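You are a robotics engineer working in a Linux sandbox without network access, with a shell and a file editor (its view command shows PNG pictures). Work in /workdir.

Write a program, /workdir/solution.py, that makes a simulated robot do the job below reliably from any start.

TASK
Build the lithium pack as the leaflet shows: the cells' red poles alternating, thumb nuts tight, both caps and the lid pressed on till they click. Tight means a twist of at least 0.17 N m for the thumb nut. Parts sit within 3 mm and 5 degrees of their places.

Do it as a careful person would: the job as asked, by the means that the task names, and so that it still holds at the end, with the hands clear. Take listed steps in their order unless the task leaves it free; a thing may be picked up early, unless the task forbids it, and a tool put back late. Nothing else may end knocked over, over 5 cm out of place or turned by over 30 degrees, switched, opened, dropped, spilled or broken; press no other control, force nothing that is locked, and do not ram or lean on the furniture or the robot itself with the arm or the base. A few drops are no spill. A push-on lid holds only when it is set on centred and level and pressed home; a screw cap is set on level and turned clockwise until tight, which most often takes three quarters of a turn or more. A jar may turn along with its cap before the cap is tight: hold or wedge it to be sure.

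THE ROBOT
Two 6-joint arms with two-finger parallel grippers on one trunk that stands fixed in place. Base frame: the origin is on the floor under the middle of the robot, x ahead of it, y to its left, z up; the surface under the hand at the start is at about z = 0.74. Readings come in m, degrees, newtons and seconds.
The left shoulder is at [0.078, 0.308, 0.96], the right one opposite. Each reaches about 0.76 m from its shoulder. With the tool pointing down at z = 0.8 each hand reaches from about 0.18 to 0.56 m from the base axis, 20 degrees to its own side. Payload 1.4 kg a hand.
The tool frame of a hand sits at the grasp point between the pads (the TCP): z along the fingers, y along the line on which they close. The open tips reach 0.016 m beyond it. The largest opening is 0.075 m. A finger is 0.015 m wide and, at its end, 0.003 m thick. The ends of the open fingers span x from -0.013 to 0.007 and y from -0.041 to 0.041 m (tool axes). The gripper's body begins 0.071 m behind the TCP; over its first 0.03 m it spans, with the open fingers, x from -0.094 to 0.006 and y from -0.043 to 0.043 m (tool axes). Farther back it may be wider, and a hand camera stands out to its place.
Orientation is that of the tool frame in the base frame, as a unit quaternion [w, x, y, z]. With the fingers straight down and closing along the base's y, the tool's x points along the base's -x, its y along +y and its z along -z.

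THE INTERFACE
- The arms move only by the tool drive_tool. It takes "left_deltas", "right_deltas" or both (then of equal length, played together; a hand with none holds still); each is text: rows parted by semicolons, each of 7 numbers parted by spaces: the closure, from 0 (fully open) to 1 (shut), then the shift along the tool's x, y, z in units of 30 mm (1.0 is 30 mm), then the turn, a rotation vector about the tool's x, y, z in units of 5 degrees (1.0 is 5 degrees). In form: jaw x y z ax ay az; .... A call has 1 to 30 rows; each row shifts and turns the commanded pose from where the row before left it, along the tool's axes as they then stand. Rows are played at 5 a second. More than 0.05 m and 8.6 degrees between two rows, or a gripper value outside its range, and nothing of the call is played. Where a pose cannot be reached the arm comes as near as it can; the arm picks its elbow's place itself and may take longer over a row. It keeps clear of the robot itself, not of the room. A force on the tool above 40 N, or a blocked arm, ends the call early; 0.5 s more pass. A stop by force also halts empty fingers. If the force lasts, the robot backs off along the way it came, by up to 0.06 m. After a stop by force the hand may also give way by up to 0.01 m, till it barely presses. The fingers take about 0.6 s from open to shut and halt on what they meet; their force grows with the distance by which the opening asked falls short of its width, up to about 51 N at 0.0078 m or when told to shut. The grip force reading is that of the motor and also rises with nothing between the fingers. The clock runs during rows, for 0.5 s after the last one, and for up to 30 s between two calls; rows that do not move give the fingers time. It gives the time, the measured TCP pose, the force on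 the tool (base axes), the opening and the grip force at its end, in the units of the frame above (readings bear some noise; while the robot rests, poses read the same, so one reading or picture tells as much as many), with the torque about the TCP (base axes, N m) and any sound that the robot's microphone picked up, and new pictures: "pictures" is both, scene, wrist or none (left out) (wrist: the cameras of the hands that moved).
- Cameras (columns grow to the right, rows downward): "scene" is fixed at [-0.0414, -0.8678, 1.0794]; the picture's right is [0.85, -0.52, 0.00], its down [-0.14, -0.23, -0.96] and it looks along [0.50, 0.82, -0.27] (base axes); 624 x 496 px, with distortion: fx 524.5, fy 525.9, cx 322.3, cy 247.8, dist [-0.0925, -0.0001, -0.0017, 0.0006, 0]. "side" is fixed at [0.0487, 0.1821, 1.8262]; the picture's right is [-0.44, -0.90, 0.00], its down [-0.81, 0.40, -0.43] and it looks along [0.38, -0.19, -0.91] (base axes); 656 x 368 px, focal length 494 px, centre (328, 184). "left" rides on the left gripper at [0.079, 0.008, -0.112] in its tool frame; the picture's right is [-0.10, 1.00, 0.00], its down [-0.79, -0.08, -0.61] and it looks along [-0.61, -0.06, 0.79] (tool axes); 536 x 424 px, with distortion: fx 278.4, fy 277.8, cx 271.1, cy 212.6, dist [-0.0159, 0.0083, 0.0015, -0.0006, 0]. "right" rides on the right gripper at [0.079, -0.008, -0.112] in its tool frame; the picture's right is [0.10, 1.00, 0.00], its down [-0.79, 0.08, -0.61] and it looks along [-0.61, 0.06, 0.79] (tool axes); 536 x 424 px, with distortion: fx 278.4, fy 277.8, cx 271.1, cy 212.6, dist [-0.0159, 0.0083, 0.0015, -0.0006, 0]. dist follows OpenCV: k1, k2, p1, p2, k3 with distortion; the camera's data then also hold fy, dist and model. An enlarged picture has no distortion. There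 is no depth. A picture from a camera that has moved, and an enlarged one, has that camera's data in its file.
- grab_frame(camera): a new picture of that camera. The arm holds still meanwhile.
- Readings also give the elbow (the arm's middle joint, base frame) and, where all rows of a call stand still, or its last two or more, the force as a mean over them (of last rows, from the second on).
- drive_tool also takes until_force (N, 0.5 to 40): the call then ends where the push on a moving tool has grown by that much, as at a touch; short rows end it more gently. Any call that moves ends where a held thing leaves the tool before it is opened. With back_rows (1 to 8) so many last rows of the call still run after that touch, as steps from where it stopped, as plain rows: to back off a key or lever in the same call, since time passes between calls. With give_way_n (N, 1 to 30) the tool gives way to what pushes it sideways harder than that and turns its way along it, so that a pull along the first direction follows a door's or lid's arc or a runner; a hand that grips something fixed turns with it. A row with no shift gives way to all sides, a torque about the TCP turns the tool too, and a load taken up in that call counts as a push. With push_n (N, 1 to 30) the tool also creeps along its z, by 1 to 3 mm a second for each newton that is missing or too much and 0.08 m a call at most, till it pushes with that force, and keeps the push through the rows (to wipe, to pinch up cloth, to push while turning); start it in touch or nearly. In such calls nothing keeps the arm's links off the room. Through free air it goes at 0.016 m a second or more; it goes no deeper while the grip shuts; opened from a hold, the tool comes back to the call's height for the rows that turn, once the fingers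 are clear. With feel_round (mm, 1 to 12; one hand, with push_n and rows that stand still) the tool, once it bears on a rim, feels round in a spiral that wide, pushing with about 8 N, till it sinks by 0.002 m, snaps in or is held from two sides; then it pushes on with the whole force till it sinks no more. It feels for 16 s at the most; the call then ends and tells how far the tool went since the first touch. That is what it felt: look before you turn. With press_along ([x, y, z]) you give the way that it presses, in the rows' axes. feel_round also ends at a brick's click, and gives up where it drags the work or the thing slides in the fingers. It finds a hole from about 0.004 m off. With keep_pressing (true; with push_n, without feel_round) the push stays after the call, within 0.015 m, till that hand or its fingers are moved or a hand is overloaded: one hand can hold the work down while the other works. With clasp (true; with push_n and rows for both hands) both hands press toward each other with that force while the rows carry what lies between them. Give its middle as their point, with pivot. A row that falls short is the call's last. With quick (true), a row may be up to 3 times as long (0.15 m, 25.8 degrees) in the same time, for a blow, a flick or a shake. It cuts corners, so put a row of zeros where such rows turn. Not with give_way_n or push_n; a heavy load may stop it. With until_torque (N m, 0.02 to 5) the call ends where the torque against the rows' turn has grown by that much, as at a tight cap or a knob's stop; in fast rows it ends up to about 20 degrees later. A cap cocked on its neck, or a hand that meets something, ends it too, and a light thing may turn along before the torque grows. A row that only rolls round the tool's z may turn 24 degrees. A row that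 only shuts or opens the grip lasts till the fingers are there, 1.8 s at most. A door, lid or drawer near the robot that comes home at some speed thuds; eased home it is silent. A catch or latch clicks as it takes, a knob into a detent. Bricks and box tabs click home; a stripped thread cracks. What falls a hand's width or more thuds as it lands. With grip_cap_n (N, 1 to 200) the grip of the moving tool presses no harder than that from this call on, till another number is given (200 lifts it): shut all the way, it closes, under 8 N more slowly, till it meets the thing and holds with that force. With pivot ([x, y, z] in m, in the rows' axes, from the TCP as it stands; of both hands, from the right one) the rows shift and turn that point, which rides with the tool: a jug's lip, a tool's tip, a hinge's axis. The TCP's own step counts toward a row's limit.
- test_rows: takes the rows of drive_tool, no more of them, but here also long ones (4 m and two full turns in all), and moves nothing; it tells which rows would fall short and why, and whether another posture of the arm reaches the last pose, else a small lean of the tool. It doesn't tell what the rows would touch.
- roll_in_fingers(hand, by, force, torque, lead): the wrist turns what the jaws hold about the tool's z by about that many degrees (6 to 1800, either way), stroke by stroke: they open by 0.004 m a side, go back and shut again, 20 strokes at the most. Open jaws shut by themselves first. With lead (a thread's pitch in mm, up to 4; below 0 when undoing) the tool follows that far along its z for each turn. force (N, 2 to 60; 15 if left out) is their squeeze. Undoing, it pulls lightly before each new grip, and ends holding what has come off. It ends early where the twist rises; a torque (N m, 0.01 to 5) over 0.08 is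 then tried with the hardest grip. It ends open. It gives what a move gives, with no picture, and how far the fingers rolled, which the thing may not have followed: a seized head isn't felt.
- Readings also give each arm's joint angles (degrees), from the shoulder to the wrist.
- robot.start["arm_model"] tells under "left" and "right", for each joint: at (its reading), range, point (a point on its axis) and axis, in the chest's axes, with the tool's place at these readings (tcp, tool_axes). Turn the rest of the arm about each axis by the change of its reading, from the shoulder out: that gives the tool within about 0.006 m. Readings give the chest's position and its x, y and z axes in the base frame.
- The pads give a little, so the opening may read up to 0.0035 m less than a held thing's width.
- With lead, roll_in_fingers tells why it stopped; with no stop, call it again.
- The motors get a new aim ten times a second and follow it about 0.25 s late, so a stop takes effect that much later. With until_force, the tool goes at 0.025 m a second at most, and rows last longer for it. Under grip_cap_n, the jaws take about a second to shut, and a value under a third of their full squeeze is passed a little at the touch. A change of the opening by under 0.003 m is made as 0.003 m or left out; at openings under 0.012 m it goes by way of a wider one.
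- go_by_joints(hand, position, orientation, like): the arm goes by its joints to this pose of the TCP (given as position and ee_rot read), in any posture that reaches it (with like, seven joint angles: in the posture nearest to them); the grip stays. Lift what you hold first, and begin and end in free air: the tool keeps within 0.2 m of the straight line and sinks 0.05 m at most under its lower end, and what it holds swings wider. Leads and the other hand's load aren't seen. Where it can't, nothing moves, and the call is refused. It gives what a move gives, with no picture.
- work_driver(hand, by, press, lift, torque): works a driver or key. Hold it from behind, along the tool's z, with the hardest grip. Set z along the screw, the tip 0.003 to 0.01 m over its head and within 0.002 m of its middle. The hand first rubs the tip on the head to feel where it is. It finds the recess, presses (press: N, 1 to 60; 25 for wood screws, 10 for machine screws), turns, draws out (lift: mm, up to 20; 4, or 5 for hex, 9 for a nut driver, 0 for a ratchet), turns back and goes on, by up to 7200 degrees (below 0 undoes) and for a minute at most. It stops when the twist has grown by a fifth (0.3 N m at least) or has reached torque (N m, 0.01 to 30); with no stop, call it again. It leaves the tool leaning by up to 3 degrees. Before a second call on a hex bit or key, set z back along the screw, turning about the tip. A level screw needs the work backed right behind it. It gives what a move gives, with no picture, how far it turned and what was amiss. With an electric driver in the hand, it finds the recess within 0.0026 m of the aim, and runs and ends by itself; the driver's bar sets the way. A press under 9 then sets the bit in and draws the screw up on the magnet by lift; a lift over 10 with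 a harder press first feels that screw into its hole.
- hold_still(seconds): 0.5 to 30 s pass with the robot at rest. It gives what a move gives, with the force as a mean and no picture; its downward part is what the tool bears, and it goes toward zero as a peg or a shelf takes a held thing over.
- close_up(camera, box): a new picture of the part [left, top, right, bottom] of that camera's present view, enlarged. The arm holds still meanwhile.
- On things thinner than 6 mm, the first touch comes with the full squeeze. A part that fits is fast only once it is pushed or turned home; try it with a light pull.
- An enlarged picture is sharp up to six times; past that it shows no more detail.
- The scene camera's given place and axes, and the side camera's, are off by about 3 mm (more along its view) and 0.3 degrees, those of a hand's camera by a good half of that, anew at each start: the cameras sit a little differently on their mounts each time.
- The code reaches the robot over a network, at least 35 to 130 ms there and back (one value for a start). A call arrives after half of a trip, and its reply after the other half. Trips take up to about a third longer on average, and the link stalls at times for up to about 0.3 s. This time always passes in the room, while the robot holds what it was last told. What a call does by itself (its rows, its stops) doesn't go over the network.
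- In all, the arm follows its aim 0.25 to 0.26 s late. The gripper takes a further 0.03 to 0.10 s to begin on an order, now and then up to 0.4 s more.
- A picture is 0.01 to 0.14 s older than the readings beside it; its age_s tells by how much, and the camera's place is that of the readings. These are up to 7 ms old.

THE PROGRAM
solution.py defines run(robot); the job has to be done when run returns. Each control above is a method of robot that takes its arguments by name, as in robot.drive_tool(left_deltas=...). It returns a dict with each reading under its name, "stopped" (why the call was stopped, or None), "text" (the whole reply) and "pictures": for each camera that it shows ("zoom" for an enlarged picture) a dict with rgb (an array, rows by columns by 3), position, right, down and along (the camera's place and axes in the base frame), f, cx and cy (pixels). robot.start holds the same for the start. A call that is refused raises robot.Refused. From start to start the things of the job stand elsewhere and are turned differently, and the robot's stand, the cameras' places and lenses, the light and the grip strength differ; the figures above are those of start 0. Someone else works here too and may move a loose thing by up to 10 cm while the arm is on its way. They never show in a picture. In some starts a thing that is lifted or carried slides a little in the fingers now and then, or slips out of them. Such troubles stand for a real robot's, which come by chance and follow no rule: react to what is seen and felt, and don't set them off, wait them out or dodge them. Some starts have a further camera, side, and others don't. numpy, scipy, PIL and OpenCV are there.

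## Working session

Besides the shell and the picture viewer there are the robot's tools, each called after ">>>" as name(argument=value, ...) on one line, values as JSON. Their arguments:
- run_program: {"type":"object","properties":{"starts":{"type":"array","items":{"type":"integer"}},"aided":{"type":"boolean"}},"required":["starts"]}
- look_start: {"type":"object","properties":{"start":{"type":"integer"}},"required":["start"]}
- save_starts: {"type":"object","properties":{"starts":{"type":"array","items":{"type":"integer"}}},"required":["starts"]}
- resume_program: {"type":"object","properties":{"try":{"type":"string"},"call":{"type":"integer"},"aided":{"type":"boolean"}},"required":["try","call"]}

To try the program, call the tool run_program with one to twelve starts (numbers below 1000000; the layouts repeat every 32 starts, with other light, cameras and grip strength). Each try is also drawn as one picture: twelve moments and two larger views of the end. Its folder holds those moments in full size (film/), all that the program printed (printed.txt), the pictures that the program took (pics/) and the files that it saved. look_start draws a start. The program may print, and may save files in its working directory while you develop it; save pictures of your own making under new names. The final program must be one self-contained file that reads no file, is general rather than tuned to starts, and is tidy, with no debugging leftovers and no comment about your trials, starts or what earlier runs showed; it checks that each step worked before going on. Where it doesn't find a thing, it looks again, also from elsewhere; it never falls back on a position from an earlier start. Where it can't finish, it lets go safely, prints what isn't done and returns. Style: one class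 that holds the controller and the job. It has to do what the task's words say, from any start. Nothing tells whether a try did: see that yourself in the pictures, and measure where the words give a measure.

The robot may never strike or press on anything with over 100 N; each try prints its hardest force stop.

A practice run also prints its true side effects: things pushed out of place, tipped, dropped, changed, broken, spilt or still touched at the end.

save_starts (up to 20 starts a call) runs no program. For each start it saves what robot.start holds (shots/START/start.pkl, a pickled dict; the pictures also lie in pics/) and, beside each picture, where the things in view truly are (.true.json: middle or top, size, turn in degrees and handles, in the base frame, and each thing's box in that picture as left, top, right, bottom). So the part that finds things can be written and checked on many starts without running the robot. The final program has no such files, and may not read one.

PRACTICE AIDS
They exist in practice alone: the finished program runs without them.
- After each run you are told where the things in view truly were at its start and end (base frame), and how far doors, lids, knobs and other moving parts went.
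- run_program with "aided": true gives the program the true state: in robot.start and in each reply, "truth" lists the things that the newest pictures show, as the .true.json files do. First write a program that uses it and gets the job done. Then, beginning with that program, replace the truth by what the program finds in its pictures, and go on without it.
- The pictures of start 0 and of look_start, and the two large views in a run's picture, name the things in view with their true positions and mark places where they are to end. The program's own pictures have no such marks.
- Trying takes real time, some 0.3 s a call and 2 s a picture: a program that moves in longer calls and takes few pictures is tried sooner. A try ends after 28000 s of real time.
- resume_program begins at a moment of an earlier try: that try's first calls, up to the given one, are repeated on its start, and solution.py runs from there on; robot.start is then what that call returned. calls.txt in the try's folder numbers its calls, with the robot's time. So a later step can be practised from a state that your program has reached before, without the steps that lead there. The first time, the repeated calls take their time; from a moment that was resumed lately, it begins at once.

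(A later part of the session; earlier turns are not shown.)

```bash
cd /workdir && cat src/10_head.py src/20_colour.py src/30_shapes.py
```

```text
"""Builds the lithium pack of the leaflet, guided by the two hand cameras.

Every part has a solid model that is fitted to the edges in the pictures.  One Kalman
filter holds the parts' poses together with the arms' errors (joint offsets, sag, camera
mounts), so each picture tells both where the parts are and where the hand truly is.
The job is a list of transfers: choose a hand and a grasp, look, pick, line up, set down, check.
"""
from itertools import product
from types import SimpleNamespace as Record

import cv2
import numpy as np
from numpy.linalg import inv, norm, solve
from scipy.spatial.transform import Rotation

MM, DEG = 0.001, np.pi / 180
TABLE = 0.74
X, Y, Z = np.eye(3)


# ---------------------------------------------------------------- rigid motions

def rigid(shift=(0, 0, 0), turn=(0, 0, 0)):
    """4x4 poses from shifts and rotation vectors."""
    shift, turn = np.broadcast_arrays(np.asarray(shift, float), np.asarray(turn, float))
    pose = np.zeros(shift.shape[:-1] + (4, 4))
    pose[..., :3, :3] = Rotation.from_rotvec(turn.reshape(-1, 3).copy()).as_matrix().reshape(shift.shape + (3,))
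    pose[..., :3, 3], pose[..., 3, 3] = shift, 1
    return pose


def motion(step):
    return rigid(step[..., :3], step[..., 3:])


def twist(pose):
    """Shift and rotation vector of a pose; the inverse of motion()."""
    return np.r_[pose[:3, 3], Rotation.from_matrix(pose[:3, :3]).as_rotvec()]


def adjoint(pose):
    """Carries a small motion from a pose's own axes over to its parent's."""
    axes = pose[:3, :3]
    return np.block([[axes, np.cross(pose[:3, 3], axes.T).T], [0 * axes, axes]])


def apply(pose, points):
    return points @ np.swapaxes(pose[..., :3, :3], -1, -2) + pose[..., None, :3, 3]


def planar(x, y, z=0.0, yaw=0.0):
    return rigid(np.stack(np.broadcast_arrays(x, y, z), -1), np.multiply.outer(yaw, Z))


def scatter(*sigmas):
    """A covariance from six standard deviations, in mm and degrees."""
    return np.diag(np.square(np.array(sigmas) * np.repeat([MM, DEG], 3)))


# ---------------------------------------------------------------- the arm

DOWN = rigid(turn=np.pi * Y)
LINKS = [((0, 0, 0), Z), ((0.02, 0, 0), Y), ((0, 0, 0.264), Y), ((0.245, 0, 0.06), Y),
         ((0, 0, -0.074), X), ((0, 0, 0), Z)]
AXES = np.array([axis for _, axis in LINKS])
FLANGE = DOWN @ rigid((0.044, 0, 0.1663))
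LIMITS = np.array([[-140, -80, -68, -178, -80, -118], [140, 118, 85, -2, 80, 118]]) * DEG
STIFFNESS = np.array([80, 75, 70, 15, 11, 11])


def chain(base, joints):
    """The frames of the six joints and, last, of the tool."""
    frames = [rigid(base)]
    for k, (shift, axis) in enumerate(LINKS):
        frames.append(frames[-1] @ rigid(shift, joints[..., k, None] * axis))
    return np.stack(frames[1:] + [frames[-1] @ FLANGE], -3)


def joints_for(base, pose):
    """Joint angles for a tool pose; they leave LIMITS where it is out of reach."""
    wrist = pose @ inv(FLANGE)
    x, y, z = np.moveaxis(wrist[..., :3, 3] - base, -1, 0)
    swing = np.arctan2(y, x)
    ahead = np.cos(swing)[..., None] * wrist[..., 0, :3] + np.sin(swing)[..., None] * wrist[..., 1, :3]
    aside = np.cos(swing)[..., None] * wrist[..., 1, :3] - np.sin(swing)[..., None] * wrist[..., 0, :3]
    pitch = np.arctan2(ahead[..., 2], wrist[..., 2, 2])
    upper, fore, drop = norm(LINKS[2][0]), norm(LINKS[3][0]), norm(LINKS[4][0])
    out, up = np.hypot(x, y) - LINKS[1][0][0] + drop * np.sin(pitch), z + drop * np.cos(pitch)
    span = np.hypot(out, up)
    shoulder = np.arctan2(out, up) - np.arccos(np.clip((upper**2 + span**2 - fore**2) / (2 * upper * span), -1, 1))
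    elbow = (np.arccos(np.clip((span**2 - upper**2 - fore**2) / (2 * upper * fore), -1, 1))
             - np.arctan2(LINKS[3][0][0], LINKS[3][0][2]))
    return np.stack([swing, shoulder, elbow, pitch - shoulder - elbow, -np.arcsin(np.clip(aside[..., 2], -1, 1)),
                     np.arctan2(aside[..., 0], aside[..., 1])], -1)


def leeway(joints):
    """How far the nearest joint is from its end."""
    return np.minimum(joints - LIMITS[0], LIMITS[1] - joints).min(-1)


def torques(frames, point, weight):
    """What a weight at a point puts on each joint."""
    axes = (frames[..., :6, :3, :3] @ AXES[..., None])[..., 0]
    return -weight * np.cross(axes, point[..., None, :] - frames[..., :6, :3, 3])[..., 2]


def own_torques(frames):
    """What the arm's own weight puts on each joint."""
    at = frames[..., :3, 3]
    lumps = [((at[..., 1, :] + at[..., 2, :]) / 2, 8.8, 1), ((at[..., 2, :] + at[..., 3, :]) / 2, 6.9, 2),
             (at[..., 4, :] + 0.04 * frames[..., 4, :3, 0], 4.9, 3), (at[..., 5, :] - 0.065 * frames[..., 5, :3, 2], 8.8, 5)]
    return sum(torques(frames, point, weight) * (np.arange(6) <= last) for point, weight, last in lumps)


# ---------------------------------------------------------------- colours

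# Paints as mixtures over (log red/green, log blue/green, log brightness), relative to the table: mean, spread.
COLOURS = [
    ("table", 0.01, -0.01, -0.05, 0.03, 0.04, 0.22), ("table", 0.01, -0.02, -0.50, 0.04, 0.06, 0.20),
    ("blue", -0.29, 0.43, -0.16, 0.16, 0.16, 0.30),
    ("red", 0.82, 0.10, -0.05, 0.25, 0.08, 0.25),
    ("dark", -0.02, 0.11, -0.90, 0.04, 0.07, 0.38),
    ("yellow", 0.12, -0.56, -0.25, 0.05, 0.12, 0.30),
    ("brass", 0.20, -0.51, -0.25, 0.06, 0.11, 0.30),
    ("copper", 0.42, -0.22, -0.35, 0.09, 0.06, 0.28),
    ("orange", 0.57, -0.44, -0.05, 0.09, 0.09, 0.24),
    ("wood", 0.26, -0.17, -0.25, 0.06, 0.06, 0.28),
    ("white", -0.02, 0.09, 0.05, 0.035, 0.035, 0.28),
    ("green", -0.50, -0.02, -0.55, 0.20, 0.08, 0.30), ("green", -0.17, 0.03, -0.55, 0.06, 0.05, 0.22),
]
PAINTS = list(dict.fromkeys(row[0] for row in COLOURS))
LEVELS, DIMMEST, BRIGHTEST = 64, np.log(0.08), np.log(2.4)


def colour_table():
    """For each quantised colour, how well each paint explains it (0 to 1)."""
    level = DIMMEST + (np.arange(LEVELS, dtype=np.float32) + 0.5) / LEVELS * (BRIGHTEST - DIMMEST)
    red, green, blue = (axis.ravel() for axis in np.meshgrid(level, level, level, indexing="ij"))
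    features = np.c_[red - green, blue - green, np.maximum(np.maximum(red, green), blue)].astype(np.float32)
    odds = np.zeros((len(features), len(PAINTS)), np.float32)
    for paint, *numbers in COLOURS:
        distance = np.square((features - np.float32(numbers[:3])) / np.float32(numbers[3:])).sum(1)
        odds[:, PAINTS.index(paint)] += (1 + distance / 5) ** -4 / np.prod(numbers[3:])
    return odds / (odds.max(1, keepdims=True) + 1)


LIKENESS = colour_table()


def shades(rgb, table_colour):
    """Each pixel's row in LIKENESS."""
    level = np.log(np.arange(256)[:, None] / table_colour + np.exp(DIMMEST))
    level = np.clip((level - DIMMEST) / (BRIGHTEST - DIMMEST) * LEVELS, 0, LEVELS - 1).astype(np.int32)
    smooth = cv2.GaussianBlur(rgb, (0, 0), 0.7)
    return (level[smooth[..., 0], 0] * LEVELS + level[smooth[..., 1], 1]) * LEVELS + level[smooth[..., 2], 2]


# ---------------------------------------------------------------- shapes (mm; origin under the middle)

def prism(low, high, paint):
    """A convex solid between two polygons: corners, face planes, and edges with their two faces."""
    corners, n = np.vstack([low, high]) * MM, len(low)
    i, j = np.arange(n), np.roll(np.arange(n), -1)
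    normals = np.vstack([np.cross(corners[j + n] - corners[i], corners[i + n] - corners[j]),
                         np.cross(corners[i], corners[j]).sum(0), np.cross(corners[i + n], corners[j + n]).sum(0)])
    middles = np.vstack([(corners[i] + corners[j] + corners[i + n] + corners[j + n]) / 4, corners[0], corners[n]])
    normals *= (np.sign(((middles - corners.mean(0)) * normals).sum(1)) / norm(normals, axis=1))[:, None]
    edges = np.vstack([np.c_[i, j, i, 0 * i + n], np.c_[i + n, j + n, i, 0 * i + n + 1], np.c_[j, j + n, j, i]])
    facets = np.vstack([np.c_[i, j, j + n, i], np.c_[i, j + n, i + n, i], np.c_[0 * i, i, j, 0 * i + n],
                        np.c_[0 * i + n, i + n, j + n, 0 * i + n + 1]])
    return Record(corners=corners, normals=normals, offsets=(middles * normals).sum(1), edges=edges,
                  facets=facets, paint=PAINTS.index(paint))


def rectangle(x0, x1, y0, y1, z):
    return np.array([(x0, y0, z), (x1, y0, z), (x1, y1, z), (x0, y1, z)])


def block(dx, dy, z0, z1, paint, x=0, y=0, taper=0):
    return prism(*(rectangle(x - dx / 2 + t, x + dx / 2 - t, y - dy / 2 + t, y + dy / 2 - t, z)
                   for z, t in ((z0, 0), (z1, taper))), paint)


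def drum(width, z0, z1, paint, x=0, y=0, taper=0, sides=24):
    angle = np.arange(sides) * 2 * np.pi / sides
    return prism(*(np.c_[x + r * np.cos(angle), y + r * np.sin(angle), 0 * angle + z]
                   for z, r in ((z0, width / 2), (z1, width / 2 - taper))), paint)


def assemble(solids):
    """Joins solids into one shape, so that all its corners and edges are handled at once."""
    first = np.cumsum([0] + [len(s.corners) for s in solids])
    faces = np.cumsum([0] + [len(s.normals) for s in solids])
    return Record(solids=solids, first=first[:-1], corners=np.vstack([s.corners for s in solids]),
                  normals=np.vstack([s.normals for s in solids]), offsets=np.concatenate([s.offsets for s in solids]),
                  edges=np.vstack([s.edges + [c, c, f, f] for s, c, f in zip(solids, first, faces)]))


def skin(solids, count=90):
    """Points spread over the outer surface, as rows of place, normal, area and paint."""
    dice, rows = np.random.default_rng(0), []
    for paint in {s.paint for s in solids}:
        mine = [s for s in solids if s.paint == paint]
        facets = np.vstack([s.corners[s.facets[:, :3]] for s in mine])
        normals = np.vstack([s.normals[s.facets[:, 3]] for s in mine])
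        areas = norm(np.cross(facets[:, 1] - facets[:, 0], facets[:, 2] - facets[:, 0]), axis=1) / 2
        tries = 20 * count
        pick = dice.choice(len(areas), tries, p=areas / areas.sum())
        points = (dice.dirichlet(np.ones(3), tries)[..., None] * facets[pick]).sum(1)
        off = points + 0.6 * MM * normals[pick]
        outer = np.flatnonzero(~np.any([(off @ s.normals.T < s.offsets).all(1) for s in solids], 0))
        area = areas.sum() * len(outer) / tries
        kept = outer[:int(np.clip(area / 1e-4, count / 3, 3 * count)) if len(solids) > 3 else 2 * count]
        rows.append(np.c_[points[kept], normals[pick[kept]], np.full((len(kept), 2), [area / len(kept), paint])])
    return np.vstack(rows)


def case_solids():
    solids = [block(192, 94, 2, 4, "dark")]
    for side in (-1, 1):
        for dx, dy, x, y in ((195.2, 4, 0, side * 46.6), (4, 89.2, side * 95.6, 0)):
            solids += [block(dx, dy, 1.2, 67, "dark", x, y), block(dx, dy, 67, 68, "dark", x, y, taper=1)]
        solids += [block(203, 3.9, 54, 57.5, "dark", 0, side * 50.55), block(3.9, 97.2, 54, 57.5, "dark", side * 99.55)]
        for x in BAYS:
            solids += [block(37, 4.1, 3, 66.7, "dark", x, side * 42.55), block(37, 4.1, 66.7, 68, "dark", x, side * 42.55, 1.3)]
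    for k, x in enumerate(BAYS):
        solids += [block(30, 0.5, 17.7, 45.7, ("red", "dark")[k % 2], x, -48.85), block(16.6, 0.1, 29.7, 33.7, "white", x, -49.15)]
        solids += [block(4, 0.1, 23.4, 40, "white", x, -49.16)] * (k % 2 == 0)
    return solids


def cell_solids():
    solids = [block(36, 80, 1.5, 100, "blue"), block(32, 75.6, 100, 100.5, "white")]
    for side, paint in ((-1, "red"), (1, "dark")):
        solids += [block(29.6, 26.7, 100.5, 102.5, paint, 0, side * 24.5), drum(17, 102.5, 105, "white", 0, side * 25),
                   drum(6, 105, 115, "white", 0, side * 25, sides=12)]
    return solids


def cap_solids(paint):
    return [drum(22, 0.8, 18.5, paint), drum(22, 18.5, 21, paint, taper=1), drum(20, 21, 22, paint, taper=2.5)]


def gripper_solids(opening):
    """The fingers and the part of the body that the hand camera sees."""
    half, solids = opening / MM / 2, []
    for side in (-1, 1):
        cuts = [rectangle(back, front, side * (half + inner), side * (half + outer), z) for back, front, inner, outer, z in
                ((-7, 5.2, 0.4, 3.25, 15.65), (-30.7, 5.7, 1.15, 7.5, -11), (-73.7, 6, 4.9, 26.6, -58))]
        solids += [prism(cuts[0], cuts[1], "dark"), prism(cuts[1], cuts[2], "dark")]
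    return solids + [block(106, max(2 * half + 52, 96), -125, -57, "dark", -45)]


BAYS = (-75, -25, 25, 75)
LEAN = rigid(turn=-60 * DEG * Y)
SOLIDS = {
    "case": case_solids(),
    "cell": cell_solids(),
    "rack": [block(168, 100, 0.5, 8, "wood")] + [block(6, 96, 8, 20, "wood", x + dx) for x in (-55, 0, 55) for dx in (-10, 10)],
    "lid": [block(79.4, 14.4, 87.3, 111, "green")] + [block(189.5, 0.3, 3.1, 19.1, "green", 0, y) for y in (-52.8, 52.8)],
    "spacer": [block(12, 88, 0, 62, "yellow")],
    "bar": [block(72.4, 20.3, 0.5, 2, "copper"), block(17, 20.5, 2, 12.5, "orange"), block(17, 20.5, 12.5, 14, "orange", taper=1.5)]
    + [drum(7, 2, 2.05, "table", x, sides=16) for x in (-25, 25)],
    "nut": [drum(15, 1, 13, "brass"), drum(21.5, 13, 24, "brass")],
    "red cap": cap_solids("red"),
    "black cap": cap_solids("dark"),
    "leaflet": [prism(*(apply(LEAN, rectangle(0, 297, -210, 210, z)) for z in (-3, 0)), "white")],
}
# How a kind is first spotted: its telling paint, the place of that patch and the patch's radius.
SIGNS = {"case": ("dark", (0, 0, 40), 50), "cell": ("red", (0, -24.5, 102.5), 14), "rack": ("yellow", (0, 0, 50), 50),
         "lid": ("green", (0, 0, 100), 22), "spacer": ("yellow", (0, 0, 35), 30), "bar": ("orange", (0, 0, 10), 10),
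         "nut": ("brass", (0, 0, 16), 11), "red cap": ("red", (0, 0, 12), 11), "black cap": ("dark", (0, 0, 12), 11)}
# What stands in the way of a hand: boxes of length, width, foot, top, x and y.
BOXES = {
    "case": [(203, 12, 0, 68, 0, y) for y in (-46.5, 46.5)] + [(8, 105, 0, 68, x, 0) for x in (-97.5, 97.5)],
    "cell": [(36, 80, 0, 104, 0, 0)] + [(6, 6, 104, 115, 0, y) for y in (-25, 25)],
    "rack": [(168, 100, 0, 20, 0, 0)],
    "lid": [(205, 107, 0, 87, 0, 0), (80, 14, 87, 111, 0, 0)],
    "spacer": [(12, 88, 0, 62, 0, 0)],
    "bar": [(72, 20, 0, 2, 0, 0), (17, 20, 2, 14, 0, 0)],
    "nut": [(20, 20, 0, 24, 0, 0)],
    "red cap": [(20, 20, 0, 22, 0, 0)],
    "black cap": [(20, 20, 0, 22, 0, 0)],
    "leaflet": [(200, 430, 0, 26 * k + 26, 15 * k + 100, 0) for k in range(10)],
}
ROUND = ("nut", "red cap", "black cap")


def hand_balls(opening):
    """The hand as balls in the tool frame: rows of centre and radius."""
    half, balls = opening / MM / 2, []
    for z, back, thick in ((14, -7, 3.5), (8, -12, 4), (0, -19, 5), (-10, -28, 7), (-22, -39, 12), (-36, -52, 17), (-52, -68, 24)):
        for x in np.linspace(6 - thick / 2, back + thick / 2, 3 if z > -5 else 4):
            balls += [(x, side * (half + thick / 2), z, thick / 2) for side in (-1, 1)]
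    wide = max(half + 12, 32)
    balls += [(x, y, -80, 16) for x in (-80, -55, -30, -8) for y in np.linspace(-wide, wide, 4)]
    balls += [(-44, 0, z, 36) for z in (-115, -150, -185)] + [(x, 0, -125, 8) for x in (10, 30, 50, 70)] + [(90, 0, -122, 22)]
    return np.array(balls) * MM


def box_balls(boxes):
    """A held thing as points along the edges of its boxes."""
    points = []
    for dx, dy, z0, z1, x, y in boxes:
        steps = [np.linspace(a, b, int((b - a) / 25) + 2) for a, b in ((x - dx / 2, x + dx / 2), (y - dy / 2, y + dy / 2), (z0, z1))]
        points += [(*p, 0) for p in product(*steps) if sum(v in (s[0], s[-1]) for v, s in zip(p, steps)) >= 2]
    return np.array(points) * MM
```

```bash
cd /workdir && cat src/40_picture.py src/70_motion.py src/90_run.py
```

```text
# ---------------------------------------------------------------- pictures

def project(lens, points):
    return points[..., :2] / np.maximum(points[..., 2:], 1e-3) * lens[:2] + lens[2:]


def pick(image, pixels):
    """An image's values at the nearest pixels, and which of them lie inside it."""
    column, row = np.moveaxis(np.rint(np.clip(pixels, -9, 9999)).astype(np.int32), -1, 0)
    height, width = image.shape[:2]
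    inside = (column >= 0) & (column < width) & (row >= 0) & (row < height)
    return image[np.clip(row, 0, height - 1), np.clip(column, 0, width - 1)], inside


def render(lens, window, items):
    """Casts rays at (shape, pose) items: owner, paint and inverse depth of each pixel of a window."""
    low, high = window
    size = tuple(high - low)[::-1]
    scene = Record(low=low, owner=np.full(size, -1, np.int8), paint=np.zeros(size, np.int8), near=np.zeros(size, np.float32))
    columns, rows = (((np.arange(low[k], high[k]) - lens[2 + k]) / lens[k]).astype(np.float32) for k in (0, 1))
    for number, (shape, pose) in enumerate(items):
        pixels = np.clip(project(lens, apply(pose, shape.corners)) - low, -1, 9999)
        starts = np.maximum(np.minimum.reduceat(pixels, shape.first).astype(int), 0)
        ends = np.minimum(np.maximum.reduceat(pixels, shape.first).astype(int) + 1, high - low)
        for k in np.flatnonzero((ends > starts).all(1)):
            solid, (x0, y0), (x1, y1) = shape.solids[k], starts[k], ends[k]
            normals = solid.normals @ pose[:3, :3].T
            offsets = solid.offsets + normals @ pose[:3, 3] + 1e-9
            slopes = (normals / offsets[:, None]).astype(np.float32)[..., None, None]
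            near = slopes[:, 0] * columns[x0:x1] + (slopes[:, 1] * rows[y0:y1, None] + slopes[:, 2])
            enter, leave = near[offsets < 0].min(0, initial=1e3), near[offsets > 0].max(0, initial=0)
            box = np.s_[y0:y1, x0:x1]
            hit = (enter >= leave) & (enter > scene.near[box])
            scene.near[box][hit], scene.owner[box][hit], scene.paint[box][hit] = enter[hit], number, solid.paint
    return scene


def outline(view, shape, pose, scene, blocked, reach):
    """Points on a shape's visible edges, with their normals in the picture and the paints on both sides.

    The shape is the scene's first item.  A point is sharp where the paint changes across it."""
    facing = shape.normals @ inv(pose)[:3, 3] > shape.offsets
    left, right = facing[shape.edges[:, 2]], facing[shape.edges[:, 3]]
    crease = (shape.normals[shape.edges[:, 2]] * shape.normals[shape.edges[:, 3]]).sum(1) < 0.85
    edges = shape.edges[(left != right) | (left & crease)]
    pixels = project(view.lens, apply(pose, shape.corners))
    along = pixels[edges[:, 1]] - pixels[edges[:, 0]]
    length = norm(along, axis=1) + 1e-9
    counts = np.clip(np.rint(length / 5), 1, 100).astype(int) * (length > 1)
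    which = np.repeat(np.arange(len(edges)), counts)
    share = ((np.arange(len(which)) - np.repeat(np.cumsum(counts) - counts, counts) + 0.5) / counts[which])[:, None]
    points = shape.corners[edges[which, 0]] * (1 - share) + shape.corners[edges[which, 1]] * share
    normals = along[which, ::-1] * [-1, 1] / length[which, None]
    seen = apply(pose, points)
    pixels = project(view.lens, seen)[:, None]
    across = pixels - scene.low + SIDES[:, None] * max(1, reach / 8) * normals[:, None]
    paints, inside = pick(scene.paint, across)
    nearest = pick(scene.near, pixels - scene.low + [[-1.2], [1.2]] * normals[:, None])[0].min(1)
    keep = (inside.all(1) & (pick(scene.owner, across[:, 3:5])[0] == 0).any(1)
            & (nearest * (seen[:, 2] * (1 - 1.5 / view.lens[0]) - 0.4 * MM) < 1)
            & ~pick(blocked, pixels + [[-reach - 1], [0], [reach + 1]] * normals[:, None])[0].any(1))
    return Record(points=points[keep], normals=normals[keep], paints=paints[keep], sharp=(paints[:, 3] != paints[:, 4])[keep])


SIDES = np.array([-4.3, -3.3, -2.3, -1.3, 1.3, 2.3, 3.3, 4.3])
NEARNESS = np.array([0.15, 0.25, 0.3, 0.3])


def find_edges(view, marks, pose, reach):
    """Where the picture's edge lies along each normal (pixels), and whether one was found.

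    The paints choose the edge, and the steepest change of colour near it gives its exact place."""
    pixels, normals = project(view.lens, apply(pose, marks.points))[:, None], marks.normals[:, None]
    step = max(1, reach / 8)
    half = int(np.ceil(reach / step))
    profile = pick(view.shades, pixels + np.arange(-half - 4, half + 5)[:, None] * step * normals)[0]
    profile = profile[:, np.arange(2 * half + 1)[:, None] + np.rint(SIDES).astype(int) + 4]
    likeness = LIKENESS[profile, marks.paints[:, None]]
    inner = np.maximum(marks.paints[:, 3], marks.paints[:, 4])[:, None, None]
    likeness = np.where(marks.paints[:, None] == 0, (likeness + 1 - LIKENESS[profile, inner]) / 2, likeness)
    merit = (likeness[..., :4] @ NEARNESS) * (likeness[..., 4:] @ NEARNESS[::-1]) * (1 - np.linspace(-0.5, 0.5, 2 * half + 1)**2)
    found = np.where(marks.sharp, merit.max(1) > 0.25, reach < 4)
    shift = np.where(marks.sharp, (merit.argmax(1) - half) * step, 0)
    fine = np.arange(-4, 4.1, 0.5)
    line = pixels + (shift[:, None] + fine * step)[..., None] * normals
    colours = sum(cv2.remap(view.rgb, (line + side * normals[..., ::-1] * [1, -1]).astype(np.float32), None,
                            cv2.INTER_LINEAR, borderMode=cv2.BORDER_REPLICATE) for side in (-1.5, -0.5, 0.5, 1.5)) / 4
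    slope, fine = norm(colours[:, 2:] - colours[:, :-2], axis=2), fine[1:-1]
    row, peak = np.arange(len(slope)), (slope * np.exp(-fine**2 / 12))[:, 1:-1].argmax(1) + 1
    for _ in range(2):
        peak = np.clip(peak + np.sign(slope[row, peak + 1] - slope[row, peak - 1]).astype(int)
                       * (slope[row, peak] < np.maximum(slope[row, peak + 1], slope[row, peak - 1])), 1, len(fine) - 2)
    before, top, after = slope[row, peak - 1], slope[row, peak], slope[row, peak + 1]
    found &= (top >= before) & (top >= after) & (top > 4)
    shift = shift + step * (fine[peak] + 0.25 * (before - after) / np.minimum(before - 2 * top + after, -1e-6))
    return shift + (pixels * normals).sum((1, 2)), found


def agreement(view, points, poses, blocked):
    """How many pixels a thing explains at each pose, less those it contradicts, and how many it covers."""
    seen = apply(poses, points[:, :3])
    eyes = -(poses[..., None, :3, 3] @ poses[..., :3, :3])[..., 0, :]
    facing = np.maximum(eyes @ points[:, 3:6].T - (points[:, :3] * points[:, 3:6]).sum(1), 0)
    shade, inside = pick(np.where(blocked, -1, view.shades), project(view.lens, seen))
    area = facing * points[:, 6] * view.lens[0]**2 / np.maximum(seen[..., 2], 0.03)**3
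    covered = area * (inside & (shade >= 0))
    return (covered * (LIKENESS[shade, points[:, 7].astype(int)] - 0.4)).sum(-1), covered.sum(-1), area.sum(-1)


def best_step(merit, spread, count=500):
    """The small motion of most merit, by ever narrower random sampling within a covariance."""
    dice = np.random.default_rng(0)
    values, vectors = np.linalg.eigh(spread)
    basis, best = vectors * np.sqrt(np.maximum(values, 0)), np.zeros((1, 6))
    for width in (1, 0.35, 0.15, 0.07, 0.03):
        tries = np.vstack([best, best[dice.integers(len(best), size=count)] + width * dice.normal(size=(count, 6))])
        scores = merit(tries @ basis.T)
        best, count = tries[np.argsort(-scores + 0.004 * abs(scores) * np.square(tries).sum(1))[:12]], 160
    return basis @ best[0]


    # ------------------------------------------------------------ moving

    @staticmethod
    def viewpoint(hand, x, y, z, yaw, tilt):
        return planar(x, y * hand.side, z, yaw * DEG * hand.side) @ rigid(turn=-tilt * DEG * Y) @ DOWN

    def reach(self, hand, poses):
        """The joint readings at which the tool truly has these poses."""
        joints = joints_for(hand.base, inv(self.stand(hand)) @ poses)
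        return joints - self.bend(hand, joints - hand.errors[OFFSETS])

    def tool_at(self, hand, joints):
        return self.stand(hand) @ chain(hand.base, joints + self.bend(hand, joints))[..., 6, :, :]

    def note(self, hand, reply):
        hand.opening = reply[hand.name + "_opening"]
        self.joints_now(hand, joints_for(hand.base, self.reading(reply, hand.name)))
        return reply

    def drive(self, hand, steps, **options):
        """Plays small motions of the commanded pose as rows."""
        units = np.repeat([30 * MM, 5 * DEG], 3)
        for first in range(0, len(steps), 30):
            rows = ";".join(" ".join(f"{v:.5f}" for v in [hand.jaw, *(step / units)]) for step in steps[first:first + 30])
            reply = self.note(hand, self.robot.drive_tool(**{hand.name + "_deltas": rows}, **options))
            if reply["stopped"]:
                self.give_in(hand)
                raise RuntimeError(f"the {hand.name} hand was stopped: {reply['stopped']}")
            for step in steps[first:first + 30]:
                hand.aim = hand.aim @ motion(step)
        return reply

    @staticmethod
    def give_in(hand):
        """Takes the hand's present pose for the commanded one."""
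        hand.aim, hand.wanted, hand.trim = chain(hand.base, hand.joints)[6], hand.joints, np.zeros(6)

    def follow(self, hand, path, pace=0.04, **options):
        """Moves through joint angles, aiming off by what the load and friction hold the soft joints back."""
        path = np.atleast_2d(path)
        aims = np.clip(path + hand.trim - self.loads(hand, path)[1] / STIFFNESS, *(LIMITS + [[0.3 * DEG], [-0.3 * DEG]]))
        fine = self.between(np.vstack([joints_for(hand.base, hand.aim), aims]), 2 * DEG)
        poses = chain(hand.base, fine)[:, 6]
        turns = Rotation.from_matrix((inv(poses[:-1]) @ poses[1:])[:, :3, :3]).magnitude()
        rows = np.r_[0, np.cumsum(np.maximum(norm(np.diff(poses[:, :3, 3], axis=0), axis=1) / pace, turns / (8.2 * DEG)) + 1e-9)]
        share = np.linspace(0, 1, int(1.25 * rows[-1]) + 2)[1:]
        share -= 0.24 * np.sin(2 * np.pi * share) / (2 * np.pi)
        poses = chain(hand.base, np.stack([np.interp(share * rows[-1], rows, column) for column in fine.T], 1))[:, 6]
        hand.wanted = path[-1]
        return self.drive(hand, [twist(step) for step in inv(np.r_[[hand.aim], poses[:-1]]) @ poses], **options)

    @staticmethod
    def between(corners, gap):
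        """A line through joint angles, filled in."""
        return np.vstack([corners[:1]] + [np.linspace(a, b, int(abs(b - a).max() / gap) + 2)[1:] for a, b in zip(corners, corners[1:])])

    def clearance(self, tools, opening, held=None, skip=()):
        """The least gap round the hand at each tool pose; held is a kind and its pose in the tool."""
        balls = hand_balls(opening)
        if held:
            points = box_balls(BOXES[held[0]])
            balls = np.vstack([balls, np.c_[apply(held[1], points[:, :3]), points[:, 3]]])
        points = apply(tools, balls[:, :3])
        gaps = points[..., 2] - TABLE
        boxes = [(rigid(middle), np.array(half)) for middle, half in ROBOT]
        for thing in self.others():
            if thing not in skip and thing.parent not in self.hands:
                boxes += [(self.world(thing) @ rigid(np.array([x, y, (z0 + z1) / 2]) * MM), np.array([dx, dy, z1 - z0]) * MM / 2)
                          for dx, dy, z0, z1, x, y in BOXES[thing.kind]]
        low, high = points.min((0, 1)) - 0.06, points.max((0, 1)) + 0.06
        for pose, half in boxes:
            extent = abs(pose[:3, :3]) @ half
            if (pose[:3, 3] + extent > low).all() and (pose[:3, 3] - extent < high).all():
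                out = abs((points - pose[:3, 3]) @ pose[:3, :3]) - half
                gaps = np.minimum(gaps, norm(np.maximum(out, 0), axis=-1) + np.minimum(out.max(-1), 0))
        return (gaps - balls[:, 3]).min(-1)

    def route(self, hand, goal):
        """A clear way to the goal's joint angles: straight if it can be, else over or round things."""
        ends, dice = np.array([hand.wanted, goal]), np.random.default_rng(0)
        held = hand.held and (hand.held.kind, hand.held.pose)
        opening = hand.opening if held else max(hand.opening, 0.075 * (1 - hand.jaw))
        tools = self.tool_at(hand, ends)
        room = self.clearance(tools, opening, held)
        inward = (hand.base - tools[:, :3, 3]) * [1, 1, 0]
        inward /= norm(inward, axis=1)[:, None]
        detours = [up * Z + back * inward for up, back in sorted(product((0, 0.02, 0.04, 0.07, 0.1, 0.14, 0.19), (0, 0.05, 0.1)), key=sum)]
        detours += [dice.normal(0.06 * Z, 0.05, (2, 3)) for _ in range(40)]
        best = (-np.inf, None)
        for detour in detours:
            vias = np.clip(self.reach(hand, rigid(detour) @ tools), *(LIMITS + [[3 * DEG], [-3 * DEG]]))
            path = self.between([ends[0], *vias, ends[1]], 2.5 * DEG)
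            poses = self.tool_at(hand, path)
            away = norm(poses[:, None, :3, 3] - tools[:, :3, 3], axis=2)
            spare = (self.clearance(poses, opening, held) - np.minimum(0.018, (room - 0.003 + 0.12 * away).min(1))).min()
            if spare > 0:
                return path
            best = max(best, (spare, path), key=lambda option: option[0])
        if best[0] < -0.008:
            raise RuntimeError(f"no clear way for the {hand.name} hand")
        return best[1]

    def travel(self, hand, pose):
        goal = np.clip(self.reach(hand, pose), *(LIMITS + [[DEG], [-DEG]]))
        path = self.route(hand, goal)
        hand.trim = np.zeros(6)
        return self.follow(hand, path, 0.03 if hand.held else 0.045)

    def park(self, hand):
        pose = self.viewpoint(hand, *PARKED)
        if norm(hand.pose[:3, 3] - pose[:3, 3]) > 0.03:
            self.travel(hand, pose)


def run(robot):
    PackBuilder(robot).build()
```

```bash
cd /workdir && cat src/60_class.py
```

```text
# ---------------------------------------------------------------- the controller and the job

STOCK = {"case": 1, "rack": 1, "cell": 4, "lid": 1, "spacer": 3, "bar": 3, "nut": 6, "red cap": 1, "black cap": 1}
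WEIGHTS = {"cell": 5.7, "lid": 1.5}
ON_TABLE = scatter(0, 0, 0.25, 0.1, 0.1, 0)
OFFSETS, PLAY, SAG, STAND, MOUNT = (slice(k, k + 6) for k in range(0, 30, 6))
ARM_ERRORS = np.r_[np.array([0.4, 0.6, 0.6, 3.5, 1, 2.5, 0.1, 0.06, 0.06, 0.1, 0.15, 0.1, 0, 0.03, 0.04, 0.2, 0.15, 0]) * DEG,
                   np.sqrt(np.diag(scatter(20, 6, 12, 0.25, 0.7, 0.25))), np.sqrt(np.diag(scatter(1.4, 1.4, 2.2, 0.2, 0.2, 0.2)))]
USUAL_SAG = np.array([0, 0.07, 0.06, 0.55, 1.03, 0]) * DEG
# Viewpoints of the left hand (x, y, z, yaw, outward tilt); the right hand's are mirrored.
VIEWPOINTS = [(0.25, 0.10, 1.00, -10, -8), (0.33, 0.11, 1.00, -20, 14), (0.34, 0.27, 0.98, -100, 0), (0.38, 0.38, 1.00, 10, 16),
              (0.33, 0.27, 0.98, 80, 0), (0.25, 0.42, 1.00, 25, -8)]
PARKED = (0.20, 0.50, 1.00, 50, 0)
# The robot's own platform, trunk and shoulders: middle and half size.
ROBOT = [((0, 0, 0.7), (0.145, 0.46, 0.17)), ((0, 0, 1.2), (0.06, 0.06, 0.5)),
         ((0.06, 0.3, 1.1), (0.06, 0.06, 0.3)), ((0.06, -0.3, 1.1), (0.06, 0.06, 0.3))]


class PackBuilder:
    def __init__(self, robot):
        self.robot = robot
        self.shapes = {kind: assemble(solids) for kind, solids in SOLIDS.items()}
        self.skins = {kind: skin(solids) for kind, solids in SOLIDS.items()}
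        self.hands = [self.new_hand(name, number) for number, name in enumerate(("left", "right"))]
        kinds = [kind for kind, count in STOCK.items() for _ in range(count)]
        self.things = [Record(name=f"{kind} {k}", kind=kind, parent=None, pose=np.eye(4), known=False, misses=0,
                              columns=slice(60 + 6 * k, 66 + 6 * k)) for k, kind in enumerate(kinds)]
        self.case, self.rack = self.things[:2]
        self.leaflet = Record(name="leaflet", kind="leaflet", parent=None, pose=np.eye(4), known=False)
        self.covariance = np.zeros((60 + 6 * len(kinds),) * 2)
        self.table_outline = None
        self.doubt_arms()

    def new_hand(self, name, number):
        start = self.robot.start
        points = np.array(start["arm_model"][name]["point"]) + start["chest position"]
        hand = Record(name=name, side=1 - 2 * number, base=np.r_[points[0, :2], points[1, 2]], parent=None, held=None,
                      columns=slice(30 * number, 30 * number + 30), errors=np.zeros(30), trim=np.zeros(6), weight=0.0,
                      aim=self.reading(start, name), opening=start[name + "_opening"], jaw=0.0, white=None)
        hand.errors[SAG] = USUAL_SAG
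        hand.mount = inv(hand.aim) @ self.picture_pose(start["pictures"][name])
        hand.joints = hand.wanted = joints_for(hand.base, hand.aim)
        return hand

    @staticmethod
    def reading(reply, name):
        return rigid(reply[name + "_position"], Rotation.from_quat(np.roll(reply[name + "_ee_rot"], -1)).as_rotvec())

    @staticmethod
    def picture_pose(picture):
        axes = np.c_[picture["right"], picture["down"], picture["along"]]
        return rigid(picture["position"], Rotation.from_matrix(axes).as_rotvec())

    def of_kind(self, kind):
        return [thing for thing in self.things if thing.kind == kind]

    # ------------------------------------------------------------ the filter

    def doubt_arms(self):
        """Starts the arms' errors afresh: large in each joint, but small at the tool in a usual pose."""
        self.covariance[:] = 0
        for hand in self.hands:
            self.covariance[hand.columns, hand.columns] = np.diag(ARM_ERRORS**2)
            self.refresh(hand)
            rows = (adjoint(inv(hand.pose)) @ hand.jacobian)[:3]
            shared = self.covariance @ rows.T
            self.covariance -= shared @ solve(rows @ shared + np.eye(3) * (12 * MM)**2, shared.T)

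    def loads(self, hand, joints):
        """The torques on the joints from the arm itself, and from what the hand bears."""
        frames = chain(hand.base, joints)
        middle = apply(hand.held.pose, np.array([[0, 0, 0.05]])) if hand.held else np.zeros((1, 3))
        return own_torques(frames), torques(frames, apply(frames[..., 6, :, :], middle)[..., 0, :], hand.weight)

    def bend(self, hand, joints):
        """By how much the true joint angles exceed their readings."""
        return hand.errors[OFFSETS] + hand.errors[PLAY] + hand.errors[SAG] * sum(self.loads(hand, joints))

    @staticmethod
    def stand(hand):
        return rigid(hand.base) @ motion(hand.errors[STAND]) @ rigid(-hand.base)

    def refresh(self, hand):
        """Works out the true tool and camera poses, and how they depend on the arm's errors."""
        frames = self.stand(hand) @ chain(hand.base, hand.joints + self.bend(hand, hand.joints))
        hand.pose, hand.camera = frames[6], frames[6] @ hand.mount @ motion(hand.errors[MOUNT])
        axes = (frames[:6, :3, :3] @ AXES[..., None])[..., 0]
        screws = np.c_[np.cross(frames[:6, :3, 3], axes), axes].T
        hand.jacobian = np.zeros((6, len(self.covariance)))
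        hand.jacobian[:, hand.columns][:, :24] = np.c_[screws, screws, screws * sum(self.loads(hand, hand.joints)),
                                                       adjoint(rigid(hand.base))]

    def joints_now(self, hand, joints):
        """Takes in new joint readings; the play in the joints is the less known the more they moved."""
        moved = abs(joints - hand.joints)
        kept = np.exp(-moved.sum() / 0.6 - moved / (1.0 * DEG))
        columns = np.arange(len(self.covariance))[hand.columns][PLAY]
        hand.errors[PLAY] *= kept
        self.covariance[columns] *= kept[:, None]
        self.covariance[:, columns] *= kept
        self.covariance[columns, columns] += (1 - kept**2) * ARM_ERRORS[PLAY]**2
        hand.joints = joints
        self.refresh(hand)

    def world(self, thing):
        return self.world(thing.parent) @ thing.pose if thing.parent else thing.pose

    def jacobian(self, thing):
        """How a thing's place in the world depends on the filter's state."""
        if hasattr(thing, "jacobian"):
            return thing.jacobian
        rows = self.jacobian(thing.parent).copy() if thing.parent else np.zeros((6, len(self.covariance)))
        if thing.columns:
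            rows[:, thing.columns] = adjoint(self.world(thing))
        return rows

    def attach(self, thing, parent, pose, spread):
        """Gives a thing a new parent (the table, a hand, the rack or the case) and pose on it."""
        thing.parent, thing.pose, thing.known, thing.misses = parent, pose, True, 0
        self.covariance[thing.columns] = self.covariance[:, thing.columns] = 0
        self.loosen(thing, spread)

    def loosen(self, thing, spread):
        free = np.r_[np.ones(5), thing.kind not in ROUND]
        self.covariance[thing.columns, thing.columns] += spread * np.outer(free, free)

    def foresee(self, hand, thing):
        """A thing's pose in the camera, with its dependence on the state."""
        rows = self.jacobian(thing) - hand.jacobian
        rows[:, hand.columns][:, MOUNT] -= adjoint(hand.camera)
        return inv(hand.camera) @ self.world(thing), adjoint(inv(self.world(thing))) @ rows

    def correct(self, rows, fit):
        """Updates the whole state by one thing's fit."""
        shared = self.covariance @ rows.T
        gain = shared @ inv(np.eye(6) + fit.information @ rows @ shared)
        change = gain @ fit.pull
        self.covariance -= gain @ fit.information @ shared.T
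        self.covariance = (self.covariance + self.covariance.T) / 2
        for thing in self.things:
            thing.pose = thing.pose @ motion(change[thing.columns])
        for hand in self.hands:
            hand.errors += change[hand.columns]
            self.refresh(hand)

    # ------------------------------------------------------------ seeing

    def take_picture(self, hand, box=None):
        if box is None:
            picture = self.robot.grab_frame(camera=hand.name)["pictures"][hand.name]
        else:
            picture = self.robot.close_up(camera=hand.name, box=[int(v) for v in box])["pictures"]["zoom"]
        return self.develop(hand, picture)

    def develop(self, hand, picture):
        rgb, lens = picture["rgb"], np.array([picture["f"], picture.get("fy", picture["f"]), picture["cx"] - 0.5, picture["cy"] - 0.5])
        if "dist" in picture:
            matrix = np.array([[lens[0], 0, lens[2]], [0, lens[1], lens[3]], [0, 0, 1]])
            rgb = cv2.undistort(rgb, matrix, np.array(picture["dist"], float))
        return Record(hand=hand, lens=lens, rgb=rgb.astype(np.float32), raw=rgb, opening=hand.opening, seen=[],
                      whole=(np.zeros(2, int), np.array(rgb.shape[1::-1])),
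                      joints=joints_for(hand.base, self.picture_pose(picture) @ inv(hand.mount)))

    def prepare(self, view):
        """Sorts a picture's colours and masks out the gripper."""
        hand = view.hand
        self.joints_now(hand, view.joints)
        view.shades = shades(view.raw, hand.white)
        view.gripper = assemble(gripper_solids(view.opening))
        items = [(view.gripper, inv(hand.camera) @ hand.pose)] + self.items(view, [hand.held] if hand.held else [])
        view.blocked = self.widen(render(view.lens, view.whole, items).owner == 0, 3 + view.lens[0] / 280)

    @staticmethod
    def widen(mask, pixels):
        return cv2.dilate(mask.astype(np.uint8), np.ones((2 * int(pixels) + 1,) * 2, np.uint8)) > 0

    def items(self, view, things):
        return [(self.shapes[thing.kind], inv(view.hand.camera) @ self.world(thing)) for thing in things]

    def others(self, thing=None):
        """The known things but for this one and what rides on it."""
        return [t for t in self.things + [self.leaflet] if t.known and t is not thing and (thing is None or t.parent is not thing)]

    def riders(self, thing):
        return [t for t in self.things if t.parent is thing]

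    def surface(self, thing):
        """The skin of a thing together with what rides on it."""
        parts = [self.skins[thing.kind]]
        for rider in self.riders(thing):
            points = self.skins[rider.kind]
            parts.append(np.c_[apply(rider.pose, points[:, :3]), points[:, 3:6] @ rider.pose[:3, :3].T, points[:, 6:]])
        return np.vstack(parts)

    def marks(self, view, thing, pose, reach):
        """The outline of a thing at a pose, as far as nothing hides it."""
        if thing.kind == "fingers":
            shape, around, blocked = view.gripper, [], np.zeros_like(view.blocked)
            blocked[int(view.lens[3]) + 25:] = True
        else:
            shape, blocked = self.shapes[thing.kind], view.blocked
            around = [(self.shapes[t.kind], pose @ t.pose) for t in self.riders(thing)] + self.items(view, self.others(thing))
        pixels = project(view.lens, apply(pose, shape.corners))
        low, high = np.clip([pixels.min(0) - 7 - reach, pixels.max(0) + 8 + reach], 1, view.whole[1] - 1).astype(int)
        if (high - low).min() < 12:
            return None
        scene = render(view.lens, (low, high), [(shape, pose)] + around)
        marks = outline(view, shape, pose, scene, blocked, reach)
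        marks.pose = pose
        return marks if marks.sharp.sum() >= 6 else None

    def align(self, view, thing, guess, spread, step, reach):
        """Fits a thing's edges to the picture, starting a small motion away from its guessed pose."""
        marks, size = None, np.diag([1, 1, 1] + [0.7 * norm(np.ptp(self.shapes.get(thing.kind, view.gripper).corners, axis=0))] * 3)
        for reach in [r for r in (16, 10, 6) if r < 1.3 * reach] + [4, 3]:
            pose = guess @ motion(step)
            if marks is None or norm(size @ twist(inv(marks.pose) @ pose)) * view.lens[0] > 2.5 * pose[2, 3] or reach == 4 < marks.reach / 2:
                marks = self.marks(view, thing, pose, reach)
                if marks is None:
                    return None
                marks.reach = reach
            target, found = find_edges(view, marks, pose, reach)
            for _ in range(3):
                pose = guess @ motion(step)
                seen = apply(pose, marks.points)
                error = target - (project(view.lens, seen) * marks.normals).sum(1)
                slope = marks.normals * view.lens[:2] / seen[:, 2:]
                slope = np.c_[slope, -(slope * seen[:, :2]).sum(1) / seen[:, 2]] @ pose[:3, :3]
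                slope = np.c_[slope, np.cross(marks.points, slope)]
                weight = found / (1 + (error * 5 / reach)**2) / (reach / 6)**2 * min(1, 50 / max(found.sum(), 1))
                information = slope.T @ (slope * weight[:, None])
                pull = information @ step + slope.T @ (weight * error)
                step = spread @ solve(np.eye(6) + information @ spread, pull)
        blur = inv(np.eye(6) + information @ scatter(0.1, 0.1, 0.15, 0.15, 0.15, 0.1))
        close = found & (abs(error) < 0.8 + 0.2 * MM * view.lens[0] / seen[:, 2])
        return Record(pose=guess @ motion(step), information=blur @ information, pull=blur @ pull,
                      count=marks.sharp.sum(), quality=close[marks.sharp].mean())

    def hidden(self, view, thing, in_front):
        """The pixels that the gripper and the other things take up (all of them, or just those before the thing)."""
        others = self.others(thing)
        first = [thing] + self.riders(thing) if in_front else []
        scene = render(view.lens / 2, (view.whole[0], (view.whole[1] + 1) // 2), self.items(view, first + others))
        taken = self.widen(scene.owner >= len(first), 1).repeat(2, 0).repeat(2, 1)
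        return view.blocked | taken[:view.whole[1][1], :view.whole[1][0]]

    def track(self, view, thing):
        """Looks for a known thing where it should be, then round about.  True if seen, None if out of view."""
        guess, rows = self.foresee(view.hand, thing)
        spread, points = rows @ self.covariance @ rows.T, self.surface(thing)
        _, covered, whole = agreement(view, points, guess, view.blocked)
        if covered < 0.15 * whole or covered < 60 or guess[2, 3] > 0.7:
            return None
        slack = (scatter(5, 5, 5, 5, 5, 5) if thing.parent in self.hands else
                 scatter(2, 2, 3, 2, 2, 3) if thing.parent else scatter(7, 7, 0, 0, 0, 7))
        slack[5, 5] *= thing.kind not in ROUND
        rim = norm(points[:, :2], axis=1).max()
        for added in (0 * slack, slack):
            wide, step = 3 * spread + 0.015 * slack + added, np.zeros(6)
            reach = 2 * np.sqrt(np.diag(wide) @ np.repeat([1, rim**2], 3) / 2) * view.lens[0] / guess[2, 3]
            if reach > 12:
                hidden = self.hidden(view, thing, True)
                step = best_step(lambda steps: agreement(view, points, guess @ motion(steps), hidden)[0], wide)
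            fit = self.align(view, thing, guess, wide, step, min(reach, 9))
            if fit is None or fit.count < 10:
                return None
            if fit.quality > (0.55 if added.any() else 0.45):
                surprise = solve(np.eye(6) + fit.information @ spread, fit.pull)
                if surprise @ spread @ surprise > 30:
                    self.loosen(thing, slack)
                self.correct(rows, fit)
                thing.misses = 0
                view.seen.append(thing)
                return True
        _, covered, whole = agreement(view, points, guess, self.hidden(view, thing, True))
        return False if covered > 0.5 * whole and guess[2, 3] < 0.5 else None

    def track_fingers(self, view):
        """The open fingers show how the camera sits on the hand."""
        fingers = Record(name="fingers", kind="fingers", parent=view.hand, pose=np.eye(4), columns=None)
        guess, rows = self.foresee(view.hand, fingers)
        fit = self.align(view, fingers, guess, 3 * rows @ self.covariance @ rows.T, np.zeros(6), 9)
        if fit and fit.quality > 0.5:
            blur = inv(np.eye(6) + fit.information @ scatter(0.8, 0.8, 0.8, 1, 1, 1))
            self.correct(rows, Record(information=blur @ fit.information, pull=blur @ fit.pull))

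    def discover(self, view, thing, farthest):
        """Searches the picture's unexplained part for a thing whose place is not known."""
        paint, sign, radius = SIGNS[thing.kind]
        sign, pitch = np.array(sign) * MM, max(4, radius / 5) * MM
        spots = np.stack(np.meshgrid(np.arange(0.13, farthest, pitch), np.arange(-0.72, 0.72, pitch), TABLE + sign[2]), -1)[:, :, 0]
        hidden, points = self.hidden(view, thing, False), self.surface(thing)
        seen = apply(inv(view.hand.camera), spots)
        shade, inside = pick(np.where(hidden, -1, view.shades), project(view.lens, seen))
        likeness = LIKENESS[shade, PAINTS.index(paint)] * (inside & (shade >= 0) & (norm(seen, axis=2) < 0.62))
        patch = np.subtract(*(cv2.GaussianBlur(likeness, (0, 0), radius * MM / pitch * k) for k in (0.5, 1.6)))
        peaks = np.argwhere((patch > 0.15) & (patch == cv2.dilate(patch, np.ones((7, 7)))))
        roam = scatter(radius / 2, radius / 2, 0, 0, 0, 0 if thing.kind in ROUND else 120)
        for row, column in sorted(peaks, key=lambda peak: -patch[tuple(peak)])[:6]:
            origin = inv(view.hand.camera) @ rigid(spots[row, column])
            step = best_step(lambda steps: agreement(view, points, origin @ motion(steps) @ rigid(-sign), hidden)[0], roam, 900)
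            guess = origin @ motion(step) @ rigid(-sign)
            merit, covered, whole = agreement(view, points, guess, hidden)
            if covered < 0.6 * whole or merit < 0.15 * covered:
                continue
            self.attach(thing, None, view.hand.camera @ guess, scatter(15, 15, 0, 0, 0, 15) + ON_TABLE)
            rows = self.foresee(view.hand, thing)[1]
            fit = self.align(view, thing, guess, rows @ self.covariance @ rows.T, np.zeros(6), 9)
            thing.known = bool(fit and fit.count >= 12 and fit.quality > 0.6)
            if thing.known:
                self.correct(rows, fit)
                for rider in self.riders(thing):
                    rider.known = True
                view.seen.append(thing)
                return True
        return False

    def study(self, view, things=None, farthest=0.82):
        """Follows the known things in a picture and searches it for the missing ones."""
        self.prepare(view)
        for thing in things or self.things:
            if thing.known and self.track(view, thing) is False:
                thing.misses += 1
                thing.known = thing.misses < 2 or thing.parent is not None
        for kind in STOCK:
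            for thing in self.of_kind(kind):
                if not thing.known and not thing.parent and not self.discover(view, thing, farthest):
                    break
        return view

    def look(self, hand, things=None):
        return self.study(self.take_picture(hand), things)

    def face_case(self, views):
        """Turns the case's model so that its marks lie where the pictures show them; True if they tell."""
        marks = self.skins["case"][self.skins["case"][:, 7] == PAINTS.index("red")]
        votes = np.zeros(2)
        for view in views:
            self.prepare(view)
            both = inv(view.hand.camera) @ self.case.pose @ planar(0, 0, 0, np.array([0, np.pi]))
            votes += agreement(view, marks, both, self.hidden(view, self.case, True))[0]
        if votes[1] > votes[0]:
            self.attach(self.case, None, self.case.pose @ planar(0, 0, 0, np.pi), scatter(2, 2, 0, 0, 0, 1) + ON_TABLE)
        return abs(votes[0] - votes[1]) > 60

    def find_leaflet(self, views):
        """Places the leaflet's board, which the hands must miss and whose drawings are no parts."""
        across, up = np.meshgrid(np.linspace(-0.24, 0.24, 25), np.linspace(-0.03, 0.15, 10))
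        board = np.where((abs(across) < 0.21) & (up > 0), -1, 1).ravel()
        points = np.stack([np.where(up > 0, up / 2, up), across, np.maximum(up, 0) * 0.866], -1).reshape(-1, 3)
        middle, bare = planar(0.7, 0, TABLE), []
        self.leaflet.known = False
        for view in views:
            self.prepare(view)
            likeness = cv2.blur(LIKENESS[view.shades, 0] - 0.5, (5, 5))
            bare.append((view.lens, inv(view.hand.camera) @ middle, likeness * ~self.hidden(view, None, False)))

        def merit(steps):
            seen = (pick(image, project(lens, apply(pose @ motion(steps), points))) for lens, pose, image in bare)
            return sum((value * inside) @ np.where(board > 0, 2.5, -1) for value, inside in seen)

        self.leaflet.pose, self.leaflet.known = middle @ motion(best_step(merit, scatter(70, 110, 0, 0, 0, 12), 700)), True

    def map_table(self, views):
        """The outline of the table top: the hull of where it was seen bare and of what stands on it."""
        spots = np.stack(np.meshgrid(np.arange(0.1, 0.7, 0.005), np.arange(-0.7, 0.7, 0.005), TABLE), -1)[:, :, 0]
        votes = np.zeros(spots.shape[:2], np.float32)
        for view in views:
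            self.prepare(view)
            likeness = (LIKENESS[view.shades, 0] - 0.6) * ~self.hidden(view, None, False)
            value, inside = pick(likeness, project(view.lens, apply(inv(view.hand.camera), spots)))
            votes += value * inside
        _, labels = cv2.connectedComponents(cv2.morphologyEx(np.uint8(votes > 0.2), cv2.MORPH_OPEN, np.ones((7, 7))))
        bare = spots[labels == np.bincount(labels.ravel())[1:].argmax() + 1]
        feet = [self.world(thing)[:3, 3] for thing in self.things if thing.known]
        self.table_outline = cv2.convexHull(np.float32(np.vstack([bare] + feet)[:, :2]))[:, 0]

    def survey(self):
        """Pictures the table from both hands, learns the arms' errors and finds all parts."""
        views = []
        for hand in self.hands:
            self.park(hand)
        for hand in self.hands:
            for viewpoint in VIEWPOINTS:
                self.travel(hand, self.viewpoint(hand, *viewpoint))
                views.append(self.take_picture(hand))
            self.park(hand)
        self.make_out(views)
        return views

    def make_out(self, views):
        now = [hand.joints for hand in self.hands]
        for hand in self.hands:
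            pixels = np.vstack([view.raw[:170:4, ::4].reshape(-1, 3) for view in views if view.hand is hand]).astype(float)
            pixels = pixels[pixels[:, 0] > pixels[:, 2]]
            hand.white = np.median(pixels[pixels.sum(1) > np.percentile(pixels.sum(1), 55)], 0)
        for x, spacer in zip((-0.055, 0, 0.055), self.of_kind("spacer")):
            spacer.parent, spacer.pose = self.rack, rigid((x, 0, 0.008))
        for farthest in (0.58, 0.82):
            self.doubt_arms()
            for thing in self.things:
                self.loosen(thing, scatter(0.7, 3, 0.3, 0.3, 0.7, 0.7) if thing.parent else scatter(15, 15, 0, 0, 0, 8) + ON_TABLE)
            for view in views:
                self.prepare(view)
                self.track_fingers(view)
                self.study(view, farthest=farthest)
            if self.case.known:
                self.face_case(views)
            self.find_leaflet(views)
        self.map_table(views)
        for hand, joints in zip(self.hands, now):
            self.joints_now(hand, joints)
```

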